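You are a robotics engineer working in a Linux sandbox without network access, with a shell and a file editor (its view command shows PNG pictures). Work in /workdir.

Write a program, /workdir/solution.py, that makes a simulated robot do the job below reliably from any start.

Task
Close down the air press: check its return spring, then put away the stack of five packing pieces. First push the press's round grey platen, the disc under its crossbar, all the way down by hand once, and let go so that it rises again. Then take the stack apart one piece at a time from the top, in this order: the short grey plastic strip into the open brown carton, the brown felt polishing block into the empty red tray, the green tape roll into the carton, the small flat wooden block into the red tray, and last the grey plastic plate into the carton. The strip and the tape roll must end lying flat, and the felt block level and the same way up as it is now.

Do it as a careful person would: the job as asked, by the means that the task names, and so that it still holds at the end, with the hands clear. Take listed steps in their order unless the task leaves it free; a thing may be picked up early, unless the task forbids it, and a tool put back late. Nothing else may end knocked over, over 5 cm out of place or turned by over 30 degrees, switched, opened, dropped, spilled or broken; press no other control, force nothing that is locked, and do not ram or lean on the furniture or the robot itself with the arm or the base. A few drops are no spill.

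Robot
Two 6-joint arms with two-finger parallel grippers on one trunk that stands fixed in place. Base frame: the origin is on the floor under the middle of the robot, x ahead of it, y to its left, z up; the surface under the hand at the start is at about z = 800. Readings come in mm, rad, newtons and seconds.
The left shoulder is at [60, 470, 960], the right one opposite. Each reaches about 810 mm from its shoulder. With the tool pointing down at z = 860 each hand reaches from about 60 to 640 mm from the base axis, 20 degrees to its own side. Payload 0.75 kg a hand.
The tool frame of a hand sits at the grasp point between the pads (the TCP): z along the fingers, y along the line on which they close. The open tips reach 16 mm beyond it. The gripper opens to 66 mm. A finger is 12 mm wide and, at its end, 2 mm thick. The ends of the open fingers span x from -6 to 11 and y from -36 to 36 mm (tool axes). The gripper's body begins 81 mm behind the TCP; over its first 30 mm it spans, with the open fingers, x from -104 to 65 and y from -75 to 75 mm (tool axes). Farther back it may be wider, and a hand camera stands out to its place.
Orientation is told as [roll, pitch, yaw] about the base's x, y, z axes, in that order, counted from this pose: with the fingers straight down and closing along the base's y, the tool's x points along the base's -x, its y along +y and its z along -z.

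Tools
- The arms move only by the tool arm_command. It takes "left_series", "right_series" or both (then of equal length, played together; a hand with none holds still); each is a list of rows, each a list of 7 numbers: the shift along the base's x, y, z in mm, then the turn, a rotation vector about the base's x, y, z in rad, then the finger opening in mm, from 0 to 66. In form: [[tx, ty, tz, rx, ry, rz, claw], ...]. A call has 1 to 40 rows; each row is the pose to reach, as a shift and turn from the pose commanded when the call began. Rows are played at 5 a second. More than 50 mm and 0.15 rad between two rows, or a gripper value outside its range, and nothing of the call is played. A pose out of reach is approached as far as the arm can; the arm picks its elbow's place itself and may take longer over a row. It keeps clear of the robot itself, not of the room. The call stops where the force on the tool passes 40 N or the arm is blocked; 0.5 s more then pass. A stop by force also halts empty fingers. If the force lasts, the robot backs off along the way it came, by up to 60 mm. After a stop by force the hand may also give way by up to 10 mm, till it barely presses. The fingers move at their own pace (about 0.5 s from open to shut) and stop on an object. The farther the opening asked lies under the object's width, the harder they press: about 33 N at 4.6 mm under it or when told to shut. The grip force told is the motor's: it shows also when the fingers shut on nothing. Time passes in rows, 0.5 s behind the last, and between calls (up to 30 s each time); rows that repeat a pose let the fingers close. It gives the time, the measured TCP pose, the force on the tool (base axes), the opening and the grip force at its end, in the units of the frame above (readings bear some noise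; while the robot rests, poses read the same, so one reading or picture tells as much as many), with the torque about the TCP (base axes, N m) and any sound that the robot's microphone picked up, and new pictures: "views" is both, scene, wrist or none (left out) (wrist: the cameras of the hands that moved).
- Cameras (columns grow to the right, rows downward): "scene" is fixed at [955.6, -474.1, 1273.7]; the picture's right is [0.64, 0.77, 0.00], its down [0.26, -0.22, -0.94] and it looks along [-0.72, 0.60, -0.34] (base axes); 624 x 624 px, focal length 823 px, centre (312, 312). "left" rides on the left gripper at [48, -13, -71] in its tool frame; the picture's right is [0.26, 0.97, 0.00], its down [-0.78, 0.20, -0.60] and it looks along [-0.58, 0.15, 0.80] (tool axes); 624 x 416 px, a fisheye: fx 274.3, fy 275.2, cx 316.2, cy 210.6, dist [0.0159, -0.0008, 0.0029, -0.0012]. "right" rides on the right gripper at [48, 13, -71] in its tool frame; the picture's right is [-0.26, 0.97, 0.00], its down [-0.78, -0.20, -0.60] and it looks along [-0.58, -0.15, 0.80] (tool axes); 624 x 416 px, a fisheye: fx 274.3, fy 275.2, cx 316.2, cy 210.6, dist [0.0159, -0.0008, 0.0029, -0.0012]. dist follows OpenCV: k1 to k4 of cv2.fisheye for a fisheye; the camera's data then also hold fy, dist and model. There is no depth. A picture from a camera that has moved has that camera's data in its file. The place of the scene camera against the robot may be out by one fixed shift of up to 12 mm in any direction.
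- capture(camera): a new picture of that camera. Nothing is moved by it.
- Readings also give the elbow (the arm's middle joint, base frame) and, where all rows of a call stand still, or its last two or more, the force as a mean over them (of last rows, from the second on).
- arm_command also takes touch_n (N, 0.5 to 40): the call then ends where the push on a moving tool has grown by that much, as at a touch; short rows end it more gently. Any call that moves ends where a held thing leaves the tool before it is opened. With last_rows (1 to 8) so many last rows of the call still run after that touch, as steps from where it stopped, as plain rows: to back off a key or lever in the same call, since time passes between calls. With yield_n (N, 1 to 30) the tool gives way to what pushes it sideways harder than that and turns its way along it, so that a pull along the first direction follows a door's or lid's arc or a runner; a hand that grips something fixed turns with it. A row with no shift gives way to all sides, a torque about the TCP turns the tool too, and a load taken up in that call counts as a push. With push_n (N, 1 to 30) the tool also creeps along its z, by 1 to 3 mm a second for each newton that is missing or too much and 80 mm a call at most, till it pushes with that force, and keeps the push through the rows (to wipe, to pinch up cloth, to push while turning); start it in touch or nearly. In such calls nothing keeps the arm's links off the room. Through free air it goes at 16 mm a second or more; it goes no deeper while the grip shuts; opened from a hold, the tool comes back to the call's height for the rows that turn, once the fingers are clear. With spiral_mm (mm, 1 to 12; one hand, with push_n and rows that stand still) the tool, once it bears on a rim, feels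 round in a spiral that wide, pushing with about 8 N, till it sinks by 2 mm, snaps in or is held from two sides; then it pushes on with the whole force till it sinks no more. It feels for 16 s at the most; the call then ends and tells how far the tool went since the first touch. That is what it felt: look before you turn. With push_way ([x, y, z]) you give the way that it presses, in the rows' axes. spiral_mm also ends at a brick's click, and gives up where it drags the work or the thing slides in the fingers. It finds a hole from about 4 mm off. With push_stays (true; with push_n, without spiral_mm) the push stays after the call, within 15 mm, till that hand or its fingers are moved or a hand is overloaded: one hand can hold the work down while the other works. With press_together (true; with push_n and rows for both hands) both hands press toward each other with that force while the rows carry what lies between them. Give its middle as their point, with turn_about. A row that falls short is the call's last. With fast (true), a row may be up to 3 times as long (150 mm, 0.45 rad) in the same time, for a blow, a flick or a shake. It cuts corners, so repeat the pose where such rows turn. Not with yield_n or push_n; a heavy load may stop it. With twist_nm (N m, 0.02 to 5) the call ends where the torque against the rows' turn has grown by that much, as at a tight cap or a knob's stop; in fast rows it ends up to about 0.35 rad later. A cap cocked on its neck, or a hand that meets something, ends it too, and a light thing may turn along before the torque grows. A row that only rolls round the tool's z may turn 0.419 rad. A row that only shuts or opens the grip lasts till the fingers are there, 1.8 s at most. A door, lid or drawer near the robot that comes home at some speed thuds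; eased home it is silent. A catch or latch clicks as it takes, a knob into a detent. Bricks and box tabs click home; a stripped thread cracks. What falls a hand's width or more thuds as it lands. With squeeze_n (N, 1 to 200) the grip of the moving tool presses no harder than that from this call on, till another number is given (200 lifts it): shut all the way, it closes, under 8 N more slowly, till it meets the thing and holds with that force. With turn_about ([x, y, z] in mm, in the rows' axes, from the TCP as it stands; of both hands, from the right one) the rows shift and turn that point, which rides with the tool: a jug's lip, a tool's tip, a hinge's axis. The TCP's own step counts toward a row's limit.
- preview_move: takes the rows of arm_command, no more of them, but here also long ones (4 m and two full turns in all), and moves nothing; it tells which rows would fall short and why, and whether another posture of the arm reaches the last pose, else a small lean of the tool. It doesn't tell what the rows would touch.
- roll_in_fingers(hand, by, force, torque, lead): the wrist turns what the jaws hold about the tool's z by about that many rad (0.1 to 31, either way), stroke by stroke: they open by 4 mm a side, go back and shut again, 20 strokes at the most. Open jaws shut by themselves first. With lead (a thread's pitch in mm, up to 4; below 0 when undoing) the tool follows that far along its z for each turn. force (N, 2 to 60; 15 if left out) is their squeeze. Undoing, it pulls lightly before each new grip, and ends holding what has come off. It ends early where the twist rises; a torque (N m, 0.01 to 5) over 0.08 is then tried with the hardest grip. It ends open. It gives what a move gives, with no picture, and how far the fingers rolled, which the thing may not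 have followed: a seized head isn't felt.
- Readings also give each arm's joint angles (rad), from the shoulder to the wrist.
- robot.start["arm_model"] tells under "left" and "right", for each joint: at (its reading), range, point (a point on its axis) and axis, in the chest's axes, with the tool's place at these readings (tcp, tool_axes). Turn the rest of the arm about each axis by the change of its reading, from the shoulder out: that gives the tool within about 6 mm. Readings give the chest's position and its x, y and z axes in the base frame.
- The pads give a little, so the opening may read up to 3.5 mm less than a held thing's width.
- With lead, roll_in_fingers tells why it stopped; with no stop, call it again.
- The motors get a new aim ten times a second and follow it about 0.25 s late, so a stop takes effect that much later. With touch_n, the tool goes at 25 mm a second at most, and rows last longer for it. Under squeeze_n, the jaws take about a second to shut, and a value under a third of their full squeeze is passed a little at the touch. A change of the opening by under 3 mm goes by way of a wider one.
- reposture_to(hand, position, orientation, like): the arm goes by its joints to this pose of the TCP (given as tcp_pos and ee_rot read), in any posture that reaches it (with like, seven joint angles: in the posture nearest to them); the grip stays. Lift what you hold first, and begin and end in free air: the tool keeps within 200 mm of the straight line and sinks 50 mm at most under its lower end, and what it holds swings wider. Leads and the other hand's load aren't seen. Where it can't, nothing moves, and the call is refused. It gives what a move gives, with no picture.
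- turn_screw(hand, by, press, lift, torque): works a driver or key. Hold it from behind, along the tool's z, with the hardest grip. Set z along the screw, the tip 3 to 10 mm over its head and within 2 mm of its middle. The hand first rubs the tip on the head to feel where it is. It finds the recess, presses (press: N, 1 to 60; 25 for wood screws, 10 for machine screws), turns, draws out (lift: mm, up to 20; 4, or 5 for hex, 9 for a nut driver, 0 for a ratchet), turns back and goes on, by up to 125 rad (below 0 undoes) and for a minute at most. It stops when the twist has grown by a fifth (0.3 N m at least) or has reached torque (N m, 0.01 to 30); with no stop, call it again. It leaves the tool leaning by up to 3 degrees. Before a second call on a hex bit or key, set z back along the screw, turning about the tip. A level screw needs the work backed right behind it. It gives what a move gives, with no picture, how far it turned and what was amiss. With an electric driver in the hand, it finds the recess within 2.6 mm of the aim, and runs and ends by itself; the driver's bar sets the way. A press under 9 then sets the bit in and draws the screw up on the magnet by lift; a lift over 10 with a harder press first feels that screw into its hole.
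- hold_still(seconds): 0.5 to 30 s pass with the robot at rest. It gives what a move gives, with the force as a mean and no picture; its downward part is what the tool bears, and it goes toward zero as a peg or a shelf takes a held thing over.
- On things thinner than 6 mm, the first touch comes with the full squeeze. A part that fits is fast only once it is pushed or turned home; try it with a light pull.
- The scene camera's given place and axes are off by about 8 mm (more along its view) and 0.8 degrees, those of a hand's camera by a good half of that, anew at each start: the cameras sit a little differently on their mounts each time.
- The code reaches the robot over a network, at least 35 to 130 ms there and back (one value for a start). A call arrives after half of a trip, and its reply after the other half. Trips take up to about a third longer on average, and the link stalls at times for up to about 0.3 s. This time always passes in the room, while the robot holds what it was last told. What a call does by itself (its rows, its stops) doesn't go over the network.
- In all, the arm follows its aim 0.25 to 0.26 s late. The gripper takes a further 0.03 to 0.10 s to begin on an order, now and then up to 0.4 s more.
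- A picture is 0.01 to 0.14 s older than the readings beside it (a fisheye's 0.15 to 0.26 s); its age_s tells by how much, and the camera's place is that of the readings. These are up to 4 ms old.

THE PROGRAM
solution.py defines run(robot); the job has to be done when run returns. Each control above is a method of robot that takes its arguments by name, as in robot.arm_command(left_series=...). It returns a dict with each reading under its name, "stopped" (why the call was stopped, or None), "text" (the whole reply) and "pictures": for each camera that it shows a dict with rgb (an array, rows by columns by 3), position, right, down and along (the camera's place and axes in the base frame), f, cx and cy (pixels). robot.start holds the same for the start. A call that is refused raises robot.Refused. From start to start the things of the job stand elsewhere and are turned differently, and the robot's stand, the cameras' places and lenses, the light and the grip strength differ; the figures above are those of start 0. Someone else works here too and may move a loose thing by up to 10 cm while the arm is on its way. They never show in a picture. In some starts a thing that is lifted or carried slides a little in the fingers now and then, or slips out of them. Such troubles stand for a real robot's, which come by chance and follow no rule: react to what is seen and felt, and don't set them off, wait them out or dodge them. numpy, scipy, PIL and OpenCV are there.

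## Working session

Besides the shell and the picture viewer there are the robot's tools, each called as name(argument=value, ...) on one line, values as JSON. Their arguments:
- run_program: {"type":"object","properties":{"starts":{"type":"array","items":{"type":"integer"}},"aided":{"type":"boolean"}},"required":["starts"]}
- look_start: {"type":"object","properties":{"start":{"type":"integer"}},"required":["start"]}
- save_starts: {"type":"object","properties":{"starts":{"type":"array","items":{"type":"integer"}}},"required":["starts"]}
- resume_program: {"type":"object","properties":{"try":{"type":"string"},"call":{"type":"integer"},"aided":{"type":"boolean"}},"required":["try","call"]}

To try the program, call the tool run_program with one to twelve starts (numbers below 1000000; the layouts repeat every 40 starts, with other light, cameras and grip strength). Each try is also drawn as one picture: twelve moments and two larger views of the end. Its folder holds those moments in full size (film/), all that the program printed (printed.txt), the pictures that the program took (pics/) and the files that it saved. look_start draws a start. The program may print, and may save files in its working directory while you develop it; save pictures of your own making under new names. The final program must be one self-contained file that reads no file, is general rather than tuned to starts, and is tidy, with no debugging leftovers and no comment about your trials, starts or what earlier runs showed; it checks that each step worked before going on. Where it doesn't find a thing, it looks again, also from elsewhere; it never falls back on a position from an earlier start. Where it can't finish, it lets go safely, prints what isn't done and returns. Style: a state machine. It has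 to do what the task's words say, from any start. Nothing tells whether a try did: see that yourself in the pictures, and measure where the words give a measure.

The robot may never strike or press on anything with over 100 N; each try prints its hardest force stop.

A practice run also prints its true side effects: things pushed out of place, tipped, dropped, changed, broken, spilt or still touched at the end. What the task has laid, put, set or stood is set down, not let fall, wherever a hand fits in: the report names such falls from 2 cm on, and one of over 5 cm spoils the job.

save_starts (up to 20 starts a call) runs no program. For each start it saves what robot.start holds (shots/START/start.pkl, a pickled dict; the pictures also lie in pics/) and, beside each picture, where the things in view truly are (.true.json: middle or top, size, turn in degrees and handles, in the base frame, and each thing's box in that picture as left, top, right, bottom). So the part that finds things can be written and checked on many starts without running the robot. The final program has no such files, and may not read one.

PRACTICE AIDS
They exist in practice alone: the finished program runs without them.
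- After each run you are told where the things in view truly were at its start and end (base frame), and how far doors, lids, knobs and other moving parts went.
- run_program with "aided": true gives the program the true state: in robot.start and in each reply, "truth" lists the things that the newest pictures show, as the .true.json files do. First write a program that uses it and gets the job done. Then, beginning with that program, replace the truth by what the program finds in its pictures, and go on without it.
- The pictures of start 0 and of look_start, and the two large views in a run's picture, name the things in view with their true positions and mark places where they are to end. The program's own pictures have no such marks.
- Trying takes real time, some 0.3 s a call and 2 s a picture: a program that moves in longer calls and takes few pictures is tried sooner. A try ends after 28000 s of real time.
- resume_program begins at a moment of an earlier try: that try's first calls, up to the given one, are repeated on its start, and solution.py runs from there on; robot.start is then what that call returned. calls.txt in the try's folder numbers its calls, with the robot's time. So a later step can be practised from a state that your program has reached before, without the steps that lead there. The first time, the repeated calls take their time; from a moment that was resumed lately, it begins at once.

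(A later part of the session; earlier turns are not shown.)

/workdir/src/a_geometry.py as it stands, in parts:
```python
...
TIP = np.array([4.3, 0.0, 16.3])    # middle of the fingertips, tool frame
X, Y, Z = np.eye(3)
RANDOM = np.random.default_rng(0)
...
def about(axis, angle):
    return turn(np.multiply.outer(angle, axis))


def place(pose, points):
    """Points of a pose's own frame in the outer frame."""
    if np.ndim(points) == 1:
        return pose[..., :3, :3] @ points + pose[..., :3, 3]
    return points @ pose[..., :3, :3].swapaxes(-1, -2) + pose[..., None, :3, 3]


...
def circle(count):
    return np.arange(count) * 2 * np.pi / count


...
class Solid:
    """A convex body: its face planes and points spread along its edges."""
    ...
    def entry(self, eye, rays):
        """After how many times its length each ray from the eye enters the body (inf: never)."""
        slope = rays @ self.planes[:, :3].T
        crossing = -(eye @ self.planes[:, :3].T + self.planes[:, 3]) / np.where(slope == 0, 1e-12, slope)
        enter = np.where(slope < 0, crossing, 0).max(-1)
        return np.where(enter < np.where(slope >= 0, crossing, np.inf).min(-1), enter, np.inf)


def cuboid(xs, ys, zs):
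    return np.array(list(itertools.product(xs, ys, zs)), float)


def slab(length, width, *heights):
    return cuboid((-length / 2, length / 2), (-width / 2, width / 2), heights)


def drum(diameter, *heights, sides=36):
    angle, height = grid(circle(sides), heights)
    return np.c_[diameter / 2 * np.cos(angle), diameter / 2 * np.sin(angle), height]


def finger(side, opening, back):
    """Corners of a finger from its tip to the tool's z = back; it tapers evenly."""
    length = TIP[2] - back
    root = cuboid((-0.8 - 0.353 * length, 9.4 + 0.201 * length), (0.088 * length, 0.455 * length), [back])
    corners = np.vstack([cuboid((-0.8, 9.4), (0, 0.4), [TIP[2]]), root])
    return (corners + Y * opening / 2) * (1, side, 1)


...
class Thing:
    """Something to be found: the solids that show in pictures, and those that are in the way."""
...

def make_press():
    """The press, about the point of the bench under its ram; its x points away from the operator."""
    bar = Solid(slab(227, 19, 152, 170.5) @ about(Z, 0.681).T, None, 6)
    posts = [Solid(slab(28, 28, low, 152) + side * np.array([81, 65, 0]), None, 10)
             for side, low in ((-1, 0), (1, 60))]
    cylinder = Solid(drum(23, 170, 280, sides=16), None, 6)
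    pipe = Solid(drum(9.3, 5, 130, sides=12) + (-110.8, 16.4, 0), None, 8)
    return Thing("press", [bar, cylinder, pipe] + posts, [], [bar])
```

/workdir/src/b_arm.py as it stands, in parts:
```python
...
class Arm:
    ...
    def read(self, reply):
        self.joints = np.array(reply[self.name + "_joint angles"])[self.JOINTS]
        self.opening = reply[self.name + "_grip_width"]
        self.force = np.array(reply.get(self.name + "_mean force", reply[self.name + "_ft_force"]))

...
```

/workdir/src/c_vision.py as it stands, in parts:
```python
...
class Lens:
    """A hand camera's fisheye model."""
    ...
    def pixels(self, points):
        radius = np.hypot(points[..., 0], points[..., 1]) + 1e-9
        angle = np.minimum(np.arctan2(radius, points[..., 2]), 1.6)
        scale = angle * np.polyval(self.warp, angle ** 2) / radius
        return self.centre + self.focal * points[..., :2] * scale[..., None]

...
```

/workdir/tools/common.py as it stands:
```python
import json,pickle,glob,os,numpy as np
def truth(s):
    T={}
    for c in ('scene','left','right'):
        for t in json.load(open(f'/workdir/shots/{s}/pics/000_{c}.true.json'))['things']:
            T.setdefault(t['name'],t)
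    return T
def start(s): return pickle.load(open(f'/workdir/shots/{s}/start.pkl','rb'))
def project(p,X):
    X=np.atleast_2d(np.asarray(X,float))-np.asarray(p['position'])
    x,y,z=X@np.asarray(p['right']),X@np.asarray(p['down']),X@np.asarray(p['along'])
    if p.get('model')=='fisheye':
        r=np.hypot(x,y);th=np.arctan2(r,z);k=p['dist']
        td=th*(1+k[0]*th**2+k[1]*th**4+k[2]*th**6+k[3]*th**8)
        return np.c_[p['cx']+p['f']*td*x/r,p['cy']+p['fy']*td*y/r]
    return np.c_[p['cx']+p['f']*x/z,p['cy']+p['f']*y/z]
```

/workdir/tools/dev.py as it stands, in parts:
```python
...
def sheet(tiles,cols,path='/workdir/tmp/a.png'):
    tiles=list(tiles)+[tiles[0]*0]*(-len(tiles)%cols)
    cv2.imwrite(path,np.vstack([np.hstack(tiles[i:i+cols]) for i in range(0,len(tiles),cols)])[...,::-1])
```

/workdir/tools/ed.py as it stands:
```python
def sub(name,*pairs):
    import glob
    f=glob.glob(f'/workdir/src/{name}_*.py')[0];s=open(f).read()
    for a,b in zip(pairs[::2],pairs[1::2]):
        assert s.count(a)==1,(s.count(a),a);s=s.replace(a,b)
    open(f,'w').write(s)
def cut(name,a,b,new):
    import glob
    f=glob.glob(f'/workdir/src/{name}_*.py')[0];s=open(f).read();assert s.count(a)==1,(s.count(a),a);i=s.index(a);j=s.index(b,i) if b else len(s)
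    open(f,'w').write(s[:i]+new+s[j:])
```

```bash
cd /workdir && cat tools/ed.py tools/dev.py tools/t2.py tmp/exp1.py; ls src/*; cat src/y_* src/e_* 2>/dev/null
```

```text
def sub(name,*pairs):
    import glob
    f=glob.glob(f'/workdir/src/{name}_*.py')[0];s=open(f).read()
    for a,b in zip(pairs[::2],pairs[1::2]):
        assert s.count(a)==1,(s.count(a),a);s=s.replace(a,b)
    open(f,'w').write(s)
def cut(name,a,b,new):
    import glob
    f=glob.glob(f'/workdir/src/{name}_*.py')[0];s=open(f).read();assert s.count(a)==1,(s.count(a),a);i=s.index(a);j=s.index(b,i) if b else len(s)
    open(f,'w').write(s[:i]+new+s[j:])
import sys,glob,pickle,time,types; sys.path.insert(0,'/workdir/tools')
from common import truth,start
exec(compile(''.join(open(f).read() for f in sorted(glob.glob('/workdir/src/[a-y]_*.py'))),'sol','exec'))
np.set_printoptions(precision=1,suppress=True,linewidth=200)
NAMES={'strip':'short grey plastic strip','felt block':'felt polishing block','tape roll':'insulating tape','wooden block':'wooden packing piece','plate':'grey plastic plate','carton':'coaster carton','tray':'red parts tray','press':'press platen'}
def truepose(t):
    if 'yaw' not in t: return frame(t['centre'][:2]+[800])
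    return frame(t['centre'][:2]+[np.mean(t['foot_top_z'])],about(Z,np.radians(t['yaw'])))
def overlay(world,view,rgb,things=None,k=2,gamma=.8):
    im=cv2.resize((255*(rgb/255.)**gamma).astype('u1'),None,fx=k,fy=k,interpolation=cv2.INTER_CUBIC)
    for t in things or list(view.cover):
        if t.pose is None: continue
        for so in t.looks:
            for u in (view.outline(t,so,(world.to_camera(view,t.holder)@t.pose)[None])[2]+.5)*k-.5: cv2.circle(im,(int(u[0]*16),int(u[1]*16)),14,(0,255,255),-1,cv2.LINE_AA,4)
    return im
def sheet(tiles,cols,path='/workdir/tmp/a.png'):
    tiles=list(tiles)+[tiles[0]*0]*(-len(tiles)%cols)
    cv2.imwrite(path,np.vstack([np.hstack(tiles[i:i+cols]) for i in range(0,len(tiles),cols)])[...,::-1])
exec(open('/workdir/tools/dev.py').read())
def mk():
    return [make_container('tray',150,130,32,'red'),make_container('carton',118,118,45,'brown'),make_block('strip',86,18,16,'grey'),make_felt_block(),make_tape_roll(),make_block('wooden block',43,50,8,'brown'),make_block('plate',87,51,15,'grey')]
D={}
def collect(W,v,rgb):
    im=cv2.GaussianBlur(rgb.astype('f4'),(0,0),.7);F=np.dstack([np.log(im[...,::2]+8)-np.log(im[...,1:2]+8)-v.lens.cast,im.mean(2)])
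    for t in W.things[2:]:
        for so in t.looks:
            _,p,u,n,l=v.outline(t,so,(W.to_camera(v)@t.pose)[None]);D.setdefault((t.name,so.colour),[]).append(np.c_[lookup(F,u-2.5*n),lookup(F,u+2.5*n)])
for s in range(30):
    S=start(s);tr=truth(s);rob=types.SimpleNamespace(start=S);arms=[Arm(rob,h) for h in('right','left')];W=World(arms,mk())
    try:
        for t in W.things: W.put(t,truepose(tr[NAMES[t.name]]),FLAT*.3+SEATED)
    except KeyError: continue
    o=''
    for a in arms:
        v=View(a,S['pictures'][a.name]['rgb']);W.observe(v);res=W.observe(v);collect(W,v,S['pictures'][a.name]['rgb'])
        o+=' | '+' '.join('%s:%s %.2f'%(t.name[:2],str(res[t])[0],np.divide(*v.evidence(t,(W.to_camera(v,t.holder)@t.pose)[None]))[0]) for t in res)
    print(s,o)
for k,d in D.items():
    d=np.vstack(d)*[100,100,1,100,100,1];print(k,len(d));print(np.percentile(d,[3,15,50,85,97],axis=0).T.round().astype(int).tolist())
def run(robot):
    R,Lf=Arm(robot,'right'),Arm(robot,'left')
    T={t['name']:t for t in robot.start['truth']};P=np.array(T['press platen']['centre'][:2]+[800.]);S=np.array(T['insulating tape']['centre'])
    def go(a,p,r,look=True,**k):
        pose=frame(p,r);q,sp=a.solve(pose)
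        if sp<0: say('skip',p,sp);return
        a.move(pose,**k);say('err',twist_between(pose,a.tool())*[1,1,1,57,57,57],'spare %.0f'%sp,(a.joints-q)*1e3)
        if look: q=a.joints;a.photograph();say('   crept',(a.joints-q)*1e3)
    go(Lf,[280,380,1100],pointing(0.),False)
    for yaw,tilt,d in((-.8,.2,300),(0,0,250),(.9,0,250),(1.8,.3,220),(.6,.55,230),(0,.5,200)):
        r=pointing(yaw,tilt,.8);go(R,S-r@(R.mount[:3,3]+d*np.array([-.26,0,.966])),r)
    go(R,P+[-260,0,250],pointing(0.,.2,.5))
    for p,o in[((-220,-70,230),(.3,.4,.5)),((-200,60,230),(-.4,.6,.6)),((-150,20,230),(-.2,.7,.5)),((-130,-60,250),(.3,.65,.5)),((-90,0,220),(0,.85,.4)),((-60,5,200),(0,.95,.35)),((-100,-20,250),(0,.85,.5)),((-230,-20,170),(0,.5,.4)),((-250,-150,220),(-.5,.3,.2))]:
        go(R,P+p,pointing(*o))
    c=S+[-40,-130,110];r=pointing(1.);go(R,c,r,False)
    for d in[(0,0,-40),(0,0,-50),(2,0,-50),(2,2,-50),(0,0,-50),(-3,-3,-50),(0,0,-53),(0,0,-50),(0,0,-30),(0,0,-50),(0,0,0),(80,60,0),(80,60,0),(80,60,-30),(80,60,-20)]: go(R,c+d,r,False,step=8)
src/a_geometry.py
src/b_arm.py
src/c_vision.py
src/d_plan.py
src/z_debug.py
```

View /workdir/start0/pics/000_scene.png

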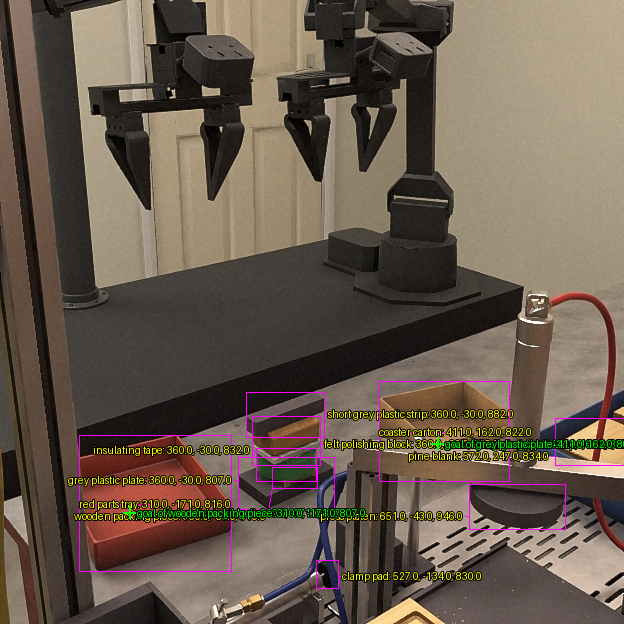

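```bash
cd /workdir && cat runs/006_start4/notes.txt; cat runs/006_start4/printed.txt | head -30; ls runs/006_start4 runs/006_start4/pics; cat tools/common.py; cat tools/t5.py; python3 -c "
import sys;sys.path.insert(0,'tools')
from common import *
import json
for k,v in truth(0).items(): print(k,v)
"
```

```text
1 err [-1.1  1.2 -1.2 -0.3 -0.2  0.1] spare 137 [-5.3 -9.  11.2  3.  -7.8 -3.3]
2 err [ 2.7  0.3 -4.5 -0.7  0.8  0.2] spare 176 [ -7.8  19.3  -8.2   5.5   7.  -11.8]
3    crept [2. 2. 0. 0. 0. 0.]
4 err [ 0.3  1.2 -3.6  0.2  0.6 -0.4] spare 138 [-3.2  8.3  1.1 10.  -5.   2.8]
5    crept [ 0.  1. -4.  0.  1. -2.]
6 err [ 0.8 -1.  -0.7 -0.4  0.2 -0.1] spare 133 [-2.2  5.1 -4.6 -2.   7.  -0.2]
7    crept [ 0.  2. -2.  0.  0.  0.]
8 err [-1.2 -0.3  5.2  0.7  0.   0. ] spare 203 [ -4.  -13.7  -1.   12.8   6.9  -8.7]
9    crept [ 0. -2.  1.  0.  0.  0.]
10 err [ 0.2 -0.1  4.8  0.6 -0.4 -0.1] spare 91 [ -2.8 -13.7  -1.5   6.5   2.7  -4.6]
11    crept [0. 0. 2. 0. 0. 0.]
12 err [ 1.4  2.4 -3.9 -0.2  0.   0.6] spare 84 [  1.2  18.1  -4.2   5.6  -9.9 -14.7]
13    crept [0. 0. 0. 2. 0. 0.]
14 err [ 1.4 -0.5 -3.7 -0.3  0.3 -0.3] spare 117 [-2.4  7.2  2.1 -1.3 -2.6  2.5]
15    crept [ 0.  0. -2. -2.  2.  2.]
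16 err [-3.9 -0.1  2.8  0.4 -0.  -0.6] spare 173 [  4.4 -14.7   8.5  -0.1   2.5  16.7]
17    crept [ 0. -1.  0.  0.  0. -2.]
18 err [ 2.2  0.4 -4.5 -0.7 -0.1  0.7] spare 135 [ -2.2  11.3  -2.1  -1.1  -4.6 -16.4]
19    crept [ 0.  0. -2.  0. -2.  0.]
20 err [-0.8 -1.5  3.6  0.2  0.2 -0.5] spare 129 [-0.9 -6.6 -4.1 -0.2 12.5  7.9]
21    crept [ 0.  0.  0.  0. -2.  0.]
22 err [-0.6  0.4  1.7  0.4  0.   0.1] spare 141 [-1.9 -3.1 -0.5 11.   1.3 -6.7]
23    crept [-2. -1. -2.  1.  0. -2.]
24 err [ 1.2  0.6 -6.  -0.4  0.5  0.2] spare 66 [ -0.9  12.9  -3.5   5.4   0.4 -10.2]
25    crept [ 2.  0. -2.  0.  0.  0.]
26 err [ 1.5  0.9 -2.2  0.1  0.1  0. ] spare 22 [-0.7  8.  -5.2  3.2 -3.  -1.8]
27    crept [0. 0. 0. 0. 0. 0.]
28 err [-1.7 -1.4  2.4  0.5 -0.2 -0.1] spare 81 [ -2.3 -10.7   9.6   8.9  -5.   -3.4]
29    crept [0. 0. 0. 0. 2. 0.]
30 err [-0.4 -0.8  4.9 -0.  -0.5  0.1] spare 142 [  1.3 -11.   -1.3  -6.1   6.3   0.4]
31    crept [ 0. -2.  2.  0.  2.  0.]
32 err [ 0.9  2.   6.2  0.6 -0.8 -0.2] spare 208 [ 2.9 -7.8 -9.6  2.6  1.2  6.6]
33    crept [0. 0. 0. 0. 0. 0.]
34 err [-0.7 -1.  -8.1 -0.9  0.3  0. ] spare 248 [  5.7  16.5  11.2 -12.  -14.3  10.7]
35 err [ 0.3 -1.  -0.3 -0.1  0.2  0.2] spare 231 [-3.3  1.7 -1.1  0.   2.8 -7.3]
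36 err [-0.8  0.1 -0.9 -0.2  0.3  0.3] spare 220 [ 1.7  3.3 -0.3  0.   2.4 -3.3]
37 err [ 1.2  1.2 -0.3  0.3 -0.4 -0.3] spare 220 [ 0.1  0.3  0.9  2.  -9.8  5.1]
38 err [ 1.5 -0.2  0.4 -0.2 -0.2  0.3] spare 221 [-0.4  2.2 -4.3 -5.   1.5 -2.4]
39 err [-1.1  0.2  4.3  0.6 -0.6 -0. ] spare 220 [  0.7 -19.7   6.7   3.   -1.6  -0.3]
40 err [-2.  -1.9 -4.8 -0.1  0.4 -0.2] spare 219 [ -3.    6.5  11.8   2.  -10.9   0. ]
41 err [ 1.3  1.5 -0.9 -0.2  0.1  0.3] spare 217 [ 3.7  9.2 -8.  -3.   2.1 -0.3]
42 err [-1.   0.6  5.   0.5 -0.4 -0.1] spare 220 [  0.7 -17.7   1.7   5.    5.4  -0.3]
43 err [ 2.3 -0.4  3.9  0.1 -0.4 -0.4] spare 241 [-3.3 -6.  -7.8 -3.   6.3  5.7]
44 err [-1.1 -0.4 -5.7 -0.5  0.7  0.1] spare 220 [ 0.7 17.3  1.7  0.  -3.6 -1.3]
45 err [ 0.9  1.9  5.1  0.4 -0.6  0.2] spare 248 [ 3.7 -9.5 -7.8  0.   4.7 -0.3]
46 err [-0.9 -0.2 -5.3 -0.3  0.6 -0. ] spare 159 [-0.  10.2  4.1  2.  -2.9 -0. ]
47 err [ 0.8 -0.2  3.2 -0.  -0.3 -0.1] spare 159 [-0.  -3.8 -5.9 -3.   6.1  2. ]
48 err [-1.5  1.4 -5.5 -0.4  0.7  0.1] spare 171 [ 4.  14.6 -1.5  2.   1.2  2. ]
49 err [ 1.5 -0.9  3.3  0.3 -0.7  0. ] spare 167 [-3.  -9.3  1.6 -2.  -5.  -3. ]
runs/006_start4:
calls.txt
film
film.png
log.pkl
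notes.txt
pics
printed.txt
solution.py

runs/006_start4/pics:
000_left.json
000_left.png
000_right.json
000_right.png
000_scene.json
000_scene.png
004_right.json
004_right.png
006_right.json
006_right.png
009_right.json
009_right.png
011_right.json
011_right.png
014_right.json
014_right.png
017_right.json
017_right.png
019_right.json
019_right.png
022_right.json
022_right.png
024_right.json
024_right.png
027_right.json
027_right.png
030_right.json
030_right.png
032_right.json
032_right.png
035_right.json
035_right.png
037_right.json
037_right.png
040_right.json
040_right.png
042_right.json
042_right.png
import json,pickle,glob,os,numpy as np
def truth(s):
    T={}
    for c in ('scene','left','right'):
        for t in json.load(open(f'/workdir/shots/{s}/pics/000_{c}.true.json'))['things']:
            T.setdefault(t['name'],t)
    return T
def start(s): return pickle.load(open(f'/workdir/shots/{s}/start.pkl','rb'))
def project(p,X):
    X=np.atleast_2d(np.asarray(X,float))-np.asarray(p['position'])
    x,y,z=X@np.asarray(p['right']),X@np.asarray(p['down']),X@np.asarray(p['along'])
    if p.get('model')=='fisheye':
        r=np.hypot(x,y);th=np.arctan2(r,z);k=p['dist']
        td=th*(1+k[0]*th**2+k[1]*th**4+k[2]*th**6+k[3]*th**8)
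        return np.c_[p['cx']+p['f']*td*x/r,p['cy']+p['fy']*td*y/r]
    return np.c_[p['cx']+p['f']*x/z,p['cy']+p['f']*y/z]
exec(open('/workdir/tools/t2.py').read().split('D={}')[0])
ALL=[]
for run,s in(('006_start4',4),('004_start20',20)):
    L=pickle.load(open(f'runs/{run}/log.pkl','rb'));rob=types.SimpleNamespace(start=L[0]);a=Arm(rob,'right');press=make_press();press.looks=press.looks[:3];W=World([a],mk()+[press]);tr=truth(s)
    for t in W.things: W.put(t,truepose(tr[NAMES[t.name]]),FLAT*.3+SEATED)
    V=[]
    for i,r in enumerate(L):
        if 'right' in r['pictures'] and (s,i) not in((20,73),(20,74)): a.read(r);V.append(View(a,r['pictures']['right']['rgb']))
    W.align_camera(V[:4])
    for v in V:
        res=W.observe(v);ALL.append((v,W.to_camera(v)@press.pose));print('%.2f'%np.divide(*v.evidence(press,ALL[-1][1][None]))[0],end=' ')
    print(twist_between(truepose(tr['press platen']),press.pose)*[1,1,1,57,57,57])
pickle.dump([(v.rgb,T) for v,T in ALL],open('tmp/pressviews.pkl','wb'))
def samp(im,u): u=u.astype('f4');return cv2.remap(im,u.reshape(-1,u.shape[-2],2),None,cv2.INTER_LINEAR).reshape(u.shape[:-1])
ang=np.radians(np.linspace(85,195,40));Rr,Zz=np.mgrid[30:40:.25,124:150:.25]
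P=np.stack([Rr[...,None]*np.cos(ang),Rr[...,None]*np.sin(ang),Zz[...,None]+0*ang],-1);S=0
for v,T in ALL:
    eye=inv(T)[:3,3]
    if norm(eye-[0,0,140])>300: continue
    px=lambda P:v.lens.pixels(P@T[:3,:3].T+T[:3,3]);lum=np.ascontiguousarray(v.shades[...,0]);ok=(lookup(v.cover[press if v.arm is a else list(v.cover)[-1]][0],px(P)/2)>150)&(press.looks[0].entry(eye,P-eye)>1)
    S=S+(np.clip(samp(lum,px(P+.7*Z))-samp(lum,px(P-.7*Z)),-10,10)*ok).sum(-1)
for sg in(-1,1): i=(sg*S).argmax();print('edge',sg,Rr.ravel()[i],Zz.ravel()[i],S.ravel()[i])
def carve(col,xs,ys,zs,thr):
    G=np.c_[tuple(grid(xs,ys,zs))];acc=cnt=0
    for v,T in ALL:
        C=place(T,G);u=v.lens.pixels(C);ok=lookup(v.cover[list(v.cover)[-1]][0],u/2)>norm(C,axis=1);acc=acc+ok*lookup(v.colours[col],u);cnt=cnt+ok
    return G[(acc>thr*cnt)&(cnt>5)]
B=carve('blue',np.arange(-140,-70,1.5),np.arange(-230,10,2),np.arange(10,140,1.5),.6)
for y in np.arange(-16,-220,-12):
    b=B[abs(B[:,1]-y)<1.1]
    if len(b): print('blue',y,b.min(0)[::2],b.max(0)[::2])
B=carve('red',np.arange(-100,30,2),np.arange(30,220,2),np.arange(20,290,4),.7)
for z in np.arange(280,20,-20):
    b=B[abs(B[:,2]-z)<4.1]
    if len(b): print('red',z,b.min(0)[:2],b.max(0)[:2])
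# slices for the lamp post and the low fixtures
tiles=[]
for z in(0,50,120,200):
    G=np.dstack(np.meshgrid(np.arange(-220,60,.7),np.arange(-480,330,.7),indexing='ij')+(np.full((400,1158),z),))[::-1,::-1];st=[]
    for v,T in ALL:
        C=G@T[:3,:3].T+T[:3,3];u=v.lens.pixels(C);ok=lookup(v.cover[list(v.cover)[-1]][0],u/2)>norm(C,axis=-1);st.append(np.where(ok[...,None],lookup(v.rgb,u),np.nan).astype('f2'))
    im=np.nan_to_num(np.nanmean(np.array(st,'f4'),0)).astype('u1')
    for y in range(-450,330,50): cv2.putText(im,'|%d'%y,(int((330-y)/.7)-2,12),0,.4,(0,255,0))
    for x in range(-200,60,50): cv2.putText(im,'_%d'%x,(0,int((60-x)/.7)),0,.4,(0,255,0));cv2.putText(im,'_%d'%x,(1100,int((60-x)/.7)),0,.4,(0,255,0))
    tiles.append(im)
sheet(tiles,1)
press platen {'name': 'press platen', 'centre': [651.0, -43.0, 946.0], 'moves': 'slides', 'axis': [0.0, 0.0, -1.0], 'now': -0.0, 'shut_open': [0.0, 70.0], 'box': [469, 484, 565, 529]}
short grey plastic strip {'name': 'short grey plastic strip', 'centre': [360.0, -30.0, 882.0], 'size': [86.0, 18.0, 16.0], 'yaw': -90.0, 'tilt': 0, 'foot_top_z': [874.0, 890.0], 'box': [246, 392, 324, 437]}
coaster carton {'name': 'coaster carton', 'centre': [411.0, 162.0, 822.0], 'size': [118.0, 118.0, 45.0], 'yaw': 75.0, 'tilt': 0, 'foot_top_z': [800.0, 845.0], 'box': [379, 381, 509, 481]}
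felt polishing block {'name': 'felt polishing block', 'centre': [360.0, -30.0, 858.0], 'size': [60.0, 40.0, 32.0], 'yaw': -90.0, 'tilt': 0, 'foot_top_z': [842.0, 874.0], 'box': [252, 416, 320, 465]}
red parts tray {'name': 'red parts tray', 'centre': [310.0, -171.0, 816.0], 'size': [150.0, 130.0, 32.0], 'yaw': -10.0, 'tilt': 0, 'foot_top_z': [800.0, 832.0], 'box': [79, 435, 231, 571]}
insulating tape {'name': 'insulating tape', 'centre': [360.0, -30.0, 832.0], 'size': [62.0, 62.0, 19.0], 'yaw': -90.0, 'tilt': 0, 'foot_top_z': [823.0, 842.0], 'box': [256, 448, 316, 481]}
wooden packing piece {'name': 'wooden packing piece', 'centre': [360.0, -30.0, 819.0], 'size': [43.0, 50.0, 8.0], 'yaw': -90.0, 'tilt': 0, 'foot_top_z': [815.0, 823.0], 'box': [272, 467, 317, 488]}
grey plastic plate {'name': 'grey plastic plate', 'centre': [360.0, -30.0, 807.0], 'size': [87.0, 51.0, 15.0], 'yaw': -90.0, 'tilt': 0, 'foot_top_z': [800.0, 815.0], 'box': [238, 457, 334, 509]}
clamp pad {'name': 'clamp pad', 'centre': [527.0, -134.0, 830.0], 'moves': 'slides', 'axis': [0.0, 1.0, 0.0], 'now': -0.0, 'shut_open': [0.0, 30.0], 'box': [316, 560, 338, 588]}
pine blank {'name': 'pine blank', 'centre': [572.0, 247.0, 834.0], 'size': [95.0, 95.0, 12.0], 'yaw': -88.0, 'tilt': 0, 'foot_top_z': [828.0, 840.0], 'box': [555, 418, 624, 465]}
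fittings drawer {'name': 'fittings drawer', 'centre': [356.0, 43.0, 675.0], 'handles': [[186.0, 43.0, 691.0]], 'moves': 'slides', 'axis': [-1.0, 0.0, 0.0], 'now': 0.0, 'shut_open': [0.0, 340.0]}
```

```bash
cd /workdir && python3 -c "
exec(open('tools/dev.py').read())
import glob
F=sorted(glob.glob('runs/006_start4/pics/*right.png'))
print(F)
sheet([cv2.imread(f)[...,::-1] for f in F[7:17]][:9],3)
"
```

```text
['runs/006_start4/pics/000_right.png', 'runs/006_start4/pics/004_right.png', 'runs/006_start4/pics/006_right.png', 'runs/006_start4/pics/009_right.png', 'runs/006_start4/pics/011_right.png', 'runs/006_start4/pics/014_right.png', 'runs/006_start4/pics/017_right.png', 'runs/006_start4/pics/019_right.png', 'runs/006_start4/pics/022_right.png', 'runs/006_start4/pics/024_right.png', 'runs/006_start4/pics/027_right.png', 'runs/006_start4/pics/030_right.png', 'runs/006_start4/pics/032_right.png', 'runs/006_start4/pics/035_right.png', 'runs/006_start4/pics/037_right.png', 'runs/006_start4/pics/040_right.png', 'runs/006_start4/pics/042_right.png']
```

View /workdir/tmp/a.png

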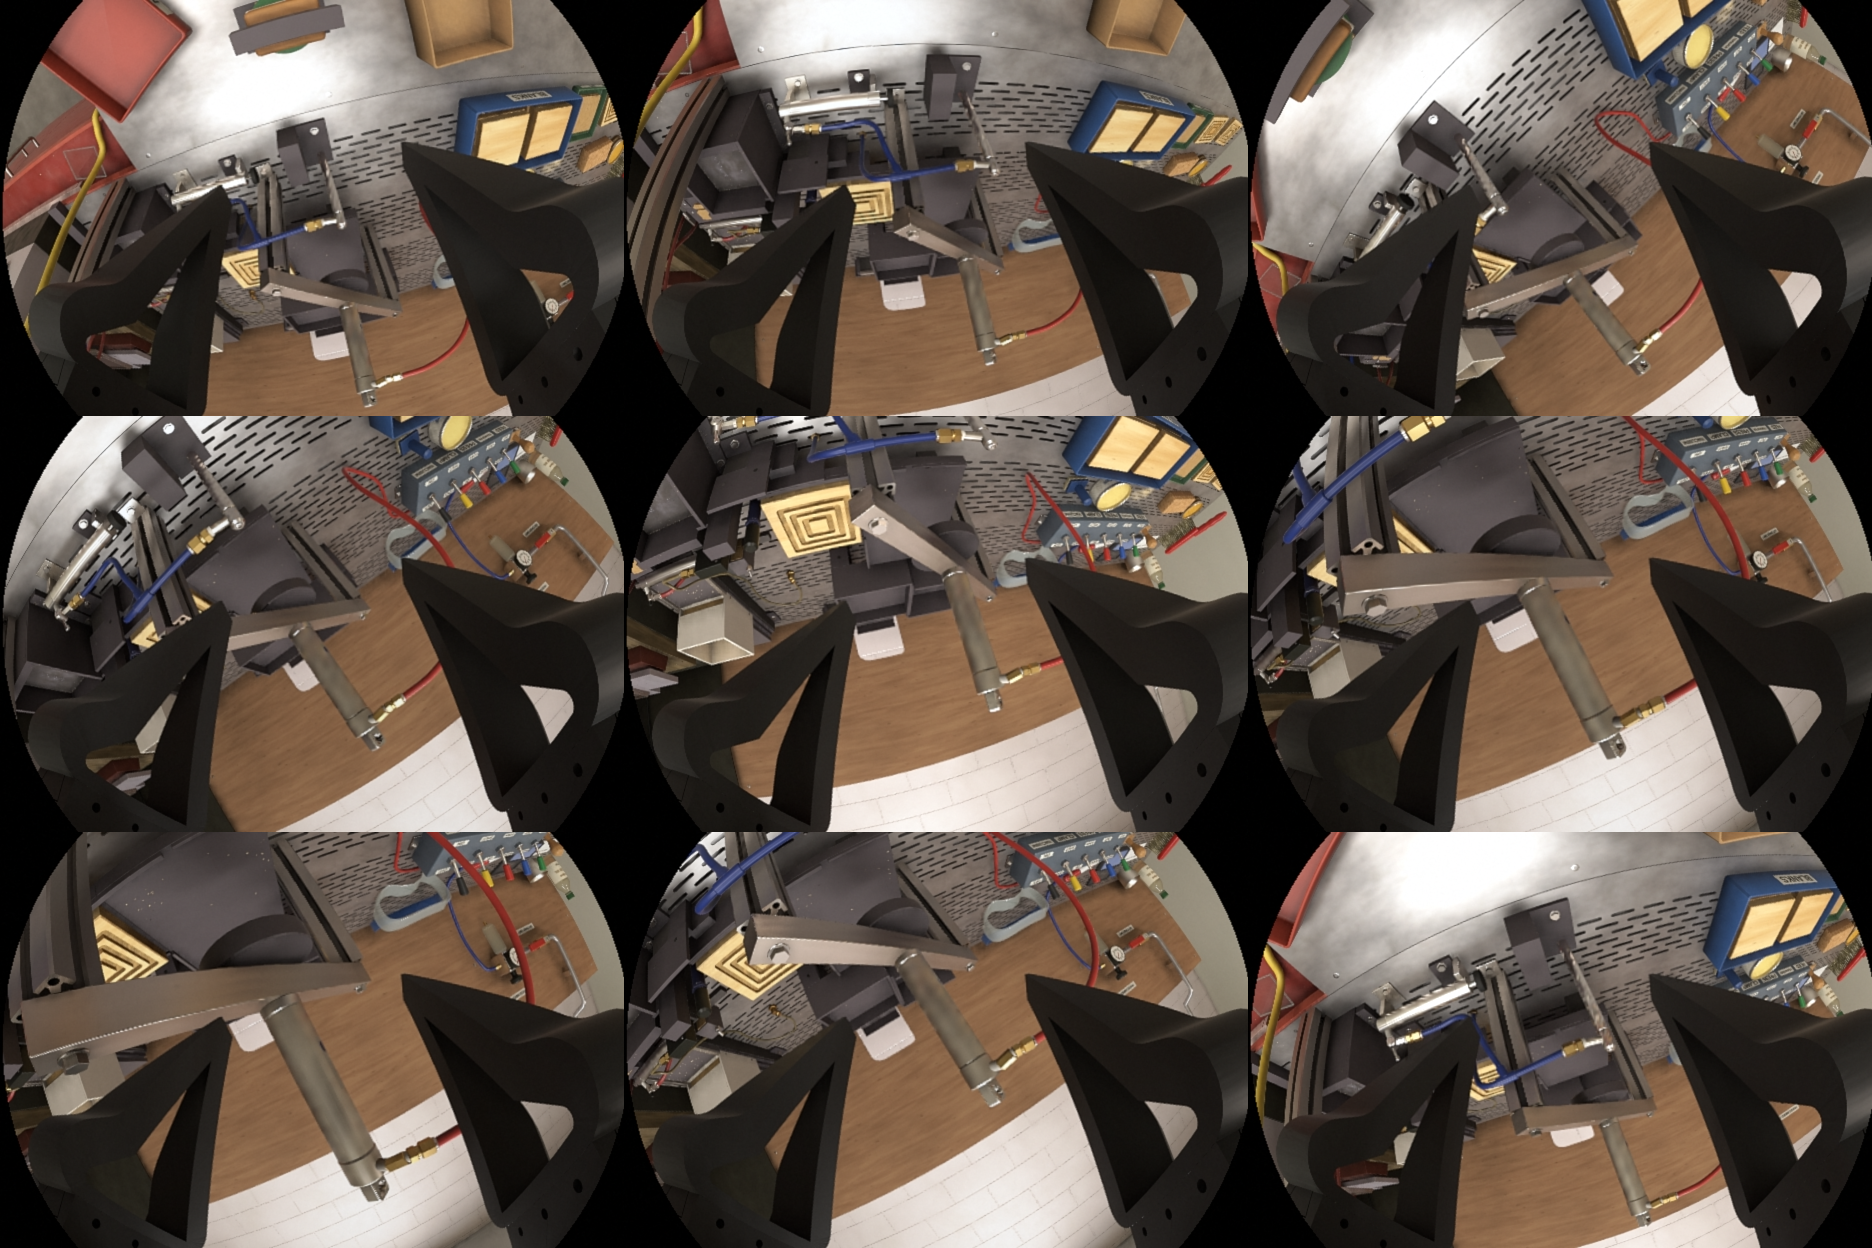

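```bash
cd /workdir && cat > tools/t6.py <<'E'
exec(open('/workdir/tools/dev.py').read())
V=pickle.load(open('tmp/pressviews.pkl','rb'));lens=Lens(start(0)['pictures']['right'])
def samp(im,u): u=u.astype('f4');return cv2.remap(im,u.reshape(-1,u.shape[-2],2),None,cv2.INTER_LINEAR).reshape(u.shape[:-1])
ang=np.radians(np.linspace(90,190,40));Rr,Zz=np.mgrid[24:40:.25,120:152:.25]
P=np.stack([Rr[...,None]*np.cos(ang),Rr[...,None]*np.sin(ang),Zz[...,None]+0*ang],-1);S=0
bar=make_press().looks[0]
near=[(rgb,T) for rgb,T in V if norm(inv(T)[:3,3]-[0,0,140])<260]
print(len(near))
for rgb,T in near:
    eye=inv(T)[:3,3];print(eye)
    px=lambda P:lens.pixels(P@T[:3,:3].T+T[:3,3]);lum=cv2.GaussianBlur(rgb.astype('f4').mean(2),(0,0),.7);ok=(bar.entry(eye,P-eye)>1)
    S=S+(np.clip(samp(lum,px(P+.5*Z))-samp(lum,px(P-.5*Z)),-10,10)*ok).sum(-1)
for sg in(-1,1): i=(sg*S).argmax();print('edge',sg,Rr.ravel()[i],Zz.ravel()[i],S.ravel()[i])
tiles=[]
for rgb,T in near[:12]:
    c=lens.pixels(place(T,np.array([-10,10,140.])));k=5;o=(c-[50,35]).astype(int).clip(0,[524,346])
    im=cv2.resize((255*(rgb[o[1]:o[1]+70,o[0]:o[0]+100]/255.)**.55).astype('u1'),None,fx=k,fy=k,interpolation=cv2.INTER_CUBIC)
    for r,z,col in((30,146,(0,255,0)),(30,134,(255,0,0))):
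        for u in (lens.pixels(place(T,drum(2*r,z)))-o+.5)*k: cv2.circle(im,(int(u[0]),int(u[1])),1,col,-1)
    tiles.append(im)
sheet(tiles,3)
E
python3 tools/t6.py
```

```text
6
[-175.6   -1.5  232.7]
[-147.     4.6  206.1]
[-187.7  -28.7  272.1]
[-175.6   67.   232.5]
[-221.9   -0.2  264.6]
[-178.5  -59.5  303. ]
edge -1 29.0 133.0 -1401.8423
edge 1 31.75 147.0 1631.2885
```

View /workdir/tmp/a.png

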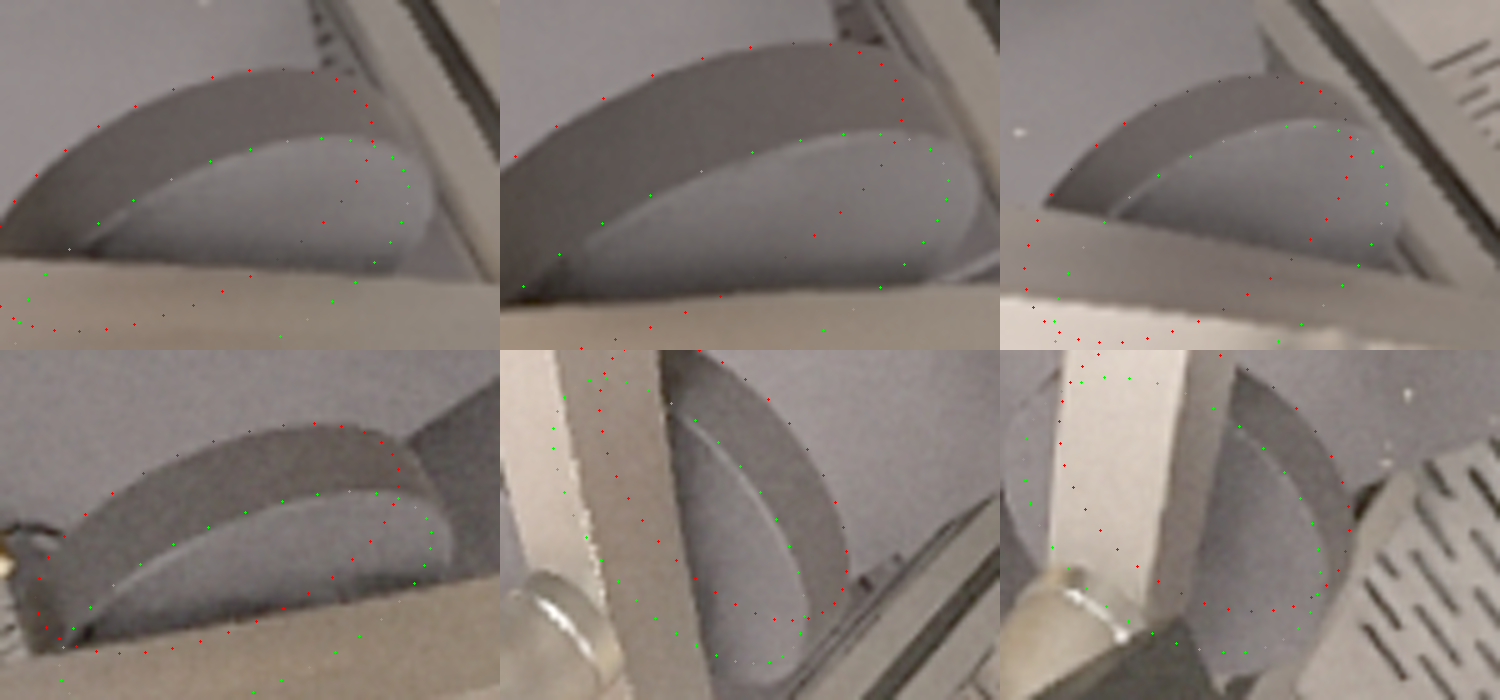

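```bash
cd /workdir && cat >> tools/t6.py <<'E'
from scipy.optimize import least_squares
top={0:[(100,236),(150,197),(210,165),(280,141),(340,135),(400,147),(432,190),(425,228),(400,262)],
1:[(100,232),(160,194),(240,157),(330,134),(400,132),(455,152),(478,195),(467,240),(435,278)],
2:[(125,210),(180,165),(240,133),(300,120),(360,133),(400,180),(400,235),(370,268)],
3:[(95,262),(150,215),(220,178),(300,150),(370,141),(425,155),(452,200)],
4:[(172,68),(210,98),(250,145),(285,205),(305,265),(300,310),(265,335)],
5:[(245,80),(280,110),(310,155),(327,205)]}
bot={0:[(30,190),(100,127),(180,88),(260,70),(330,72),(385,105)],1:[(30,152),(100,103),(200,62),(290,44),(360,50),(420,85)],2:[(70,175),(130,120),(200,85),(260,76),(320,90)],3:[(70,200),(140,135),(220,92),(300,74),(380,80)],4:[(230,20),(280,70),(325,140),(348,210)],5:[(270,35),(320,85),(350,150)]}
def back(i,pts,z):
    rgb,T=near[i];c=lens.pixels(place(T,np.array([-10,10,140.])));o=(c-[50,35]).astype(int).clip(0,[524,346])
    u=np.array(pts)/5-.5+o;r=cv2.remap(lens.rays.astype('f4'),((u-.5)/2).astype('f4')[None],None,cv2.INTER_LINEAR)[0]
    C=inv(T);d=r@C[:3,:3].T;return C[:3,3]+d*((z-C[2,3])/d[:,2])[:,None]
def res(p): return np.concatenate([norm(back(i,D[i],z)[:,:2]-p[:2],axis=1)-p[2] for D,z in((top,p[3]),(bot,p[4])) for i in D])
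r=least_squares(res,[0,0,32,146,134]);print(r.x,r.fun.std())
r=least_squares(lambda p:res(np.r_[0,0,p]),[32,146,134]);print(r.x,r.fun.std())
r=least_squares(lambda p:res(np.r_[p[:3],146,p[3]]),[0,0,32,134]);print(r.x,r.fun.std())
from common import project
for s in range(0,30,3):
    S=start(s);t=truth(s)['press platen'];p=S['pictures']['scene'];c=np.array(t['centre']);d=(c-p['position'])@np.array(p['along']);b=t['box'];print(s,t['centre'],b,project(p,c),(b[2]-b[0])*d/p['f'])
E
python3 tools/t6.py
```

```text
6
[-175.6   -1.5  232.7]
[-147.     4.6  206.1]
[-187.7  -28.7  272.1]
[-175.6   67.   232.5]
[-221.9   -0.2  264.6]
[-178.5  -59.5  303. ]
edge -1 29.0 133.0 -1401.8423
edge 1 31.75 147.0 1631.2885
[ -0.3   0.7  32.  148.2 136.3] 0.9003108301551114
[ 32.5 148.3 136.4] 0.9356405493860039
[  4.2   0.2  33.2 134. ] 1.1619253449969145
0 [651.0, -43.0, 946.0] [469, 484, 565, 529] [[500.5 495.2]] 69.06791539022612
3 [701.0, -93.0, 946.0] [81, 389, 130, 423] [[111.2 402.6]] 57.33716079094727
6 [651.0, -43.0, 946.0] [74, 383, 125, 422] [[ 98.3 404.9]] 57.836802912468514
9 [651.0, -143.0, 946.0] [52, 373, 94, 395] [[ 76.8 387.1]] 68.10890110011002
12 [701.0, -93.0, 946.0] [69, 360, 121, 395] [[100.  376.6]] 66.12959950808153
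15 [651.0, -93.0, 946.0] [77, 401, 131, 429] [[ 98.1 405.5]] 62.637903499766686
18 [651.0, -143.0, 946.0] [140, 362, 173, 376] [[159.3 360.8]] 64.72572186187587
21 [651.0, -143.0, 946.0] [64, 372, 120, 395] [[ 86.8 388.3]] 67.60983938404107
24 [651.0, -93.0, 946.0] [59, 367, 112, 393] [[ 93.  367.2]] 67.14422970135324
27 [651.0, -93.0, 946.0] [52, 382, 105, 408] [[ 79.6 405.5]] 61.548536444237044
```

```bash
cd /workdir && PYTHONPATH=tools python3 - <<'E'
from ed import *
cut('a','def make_press():',None,'''def make_press():
    """The press, about the point of the bench under its ram; its x points away from the operator."""
    bar = Solid(slab(227, 19, 152, 170.5) @ about(Z, BAR_ANGLE).T, None, 6)
    cylinder = Solid(drum(23, 170, 280, sides=16), None, 6)
    pipe = Solid(drum(9.3, 5, 130, sides=12) + (-110.8, 16.4, 0), None, 8)
    parts = [slab(28, 28, 0, 152) + side * np.array([81, 65, 0]) for side in (-1, 1)]
    parts += [slab(14, 14, 170, 178) + (-81, -65, 0), drum(26, 170, 297, sides=6)]
    parts += hose(6, (-111, 16, 0), (-111, 16, 130))
    parts += hose(5, (-111, 16, 124), (-108, -100, 124), (-112, -125, 50))
    parts += hose(5, (0, 0, 278), (-14, 40, 278), (-20, 100, 262), (-21, 135, 230), (-21, 143, 60))
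    parts += [cuboid((-35, 90), (-160, 45), (0, 60)), cuboid((-165, -35), (-210, 31), (0, 55)),
              cuboid((-146, -15), (225, 450), (0, 48)), cuboid((-142, 60), (-300, -210), (0, 90)),
              cuboid((-190, -130), (-310, -255), (0, 700))]
    return Thing("press", [bar, cylinder, pipe], [bar] + [Solid(corners, step=8) for corners in parts], [bar])
''')
sub('a','''def finger(side''','''def hose(radius, *course):
    """Corners of the straight pieces that stand for a hose."""
    knot = slab(2 * radius, 2 * radius, -radius, radius)
    return [np.vstack([knot + start, knot + end]) for start, end in itertools.pairwise(course)]


def finger(side''','X, Y, Z = np.eye(3)','''BAR_ANGLE = 0.681   # direction of the press's crossbar
PLATEN_RADIUS, PLATEN_TOP, PLATEN_STROKE = 32.5, 148.0, 70.0
X, Y, Z = np.eye(3)''')
E
python3 --version
cat > tools/t7.py <<'E'
exec(open('/workdir/tools/dev.py').read())
V=pickle.load(open('tmp/pressviews.pkl','rb'));lens=Lens(start(0)['pictures']['right']);press=make_press()
print(len(V),sum(len(s.points) for s in press.body))
tiles=[]
for i in (7,8,10,11,15,16):
    rgb,T=V[i];k=1.5
    im=cv2.resize((255*(rgb/255.)**.7).astype('u1'),None,fx=k,fy=k,interpolation=cv2.INTER_CUBIC)
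    for j,s in enumerate(press.body):
        col=[(0,255,0),(255,0,255),(0,255,255),(255,255,0)][j%4]
        for u in (lens.pixels(place(T,s.points))+.5)*k: cv2.circle(im,(int(u[0]),int(u[1])),1,col,-1)
    tiles.append(im)
sheet(tiles,2)
E
python3 tools/t7.py
```

```text
Python 3.13.15
27 2236
```

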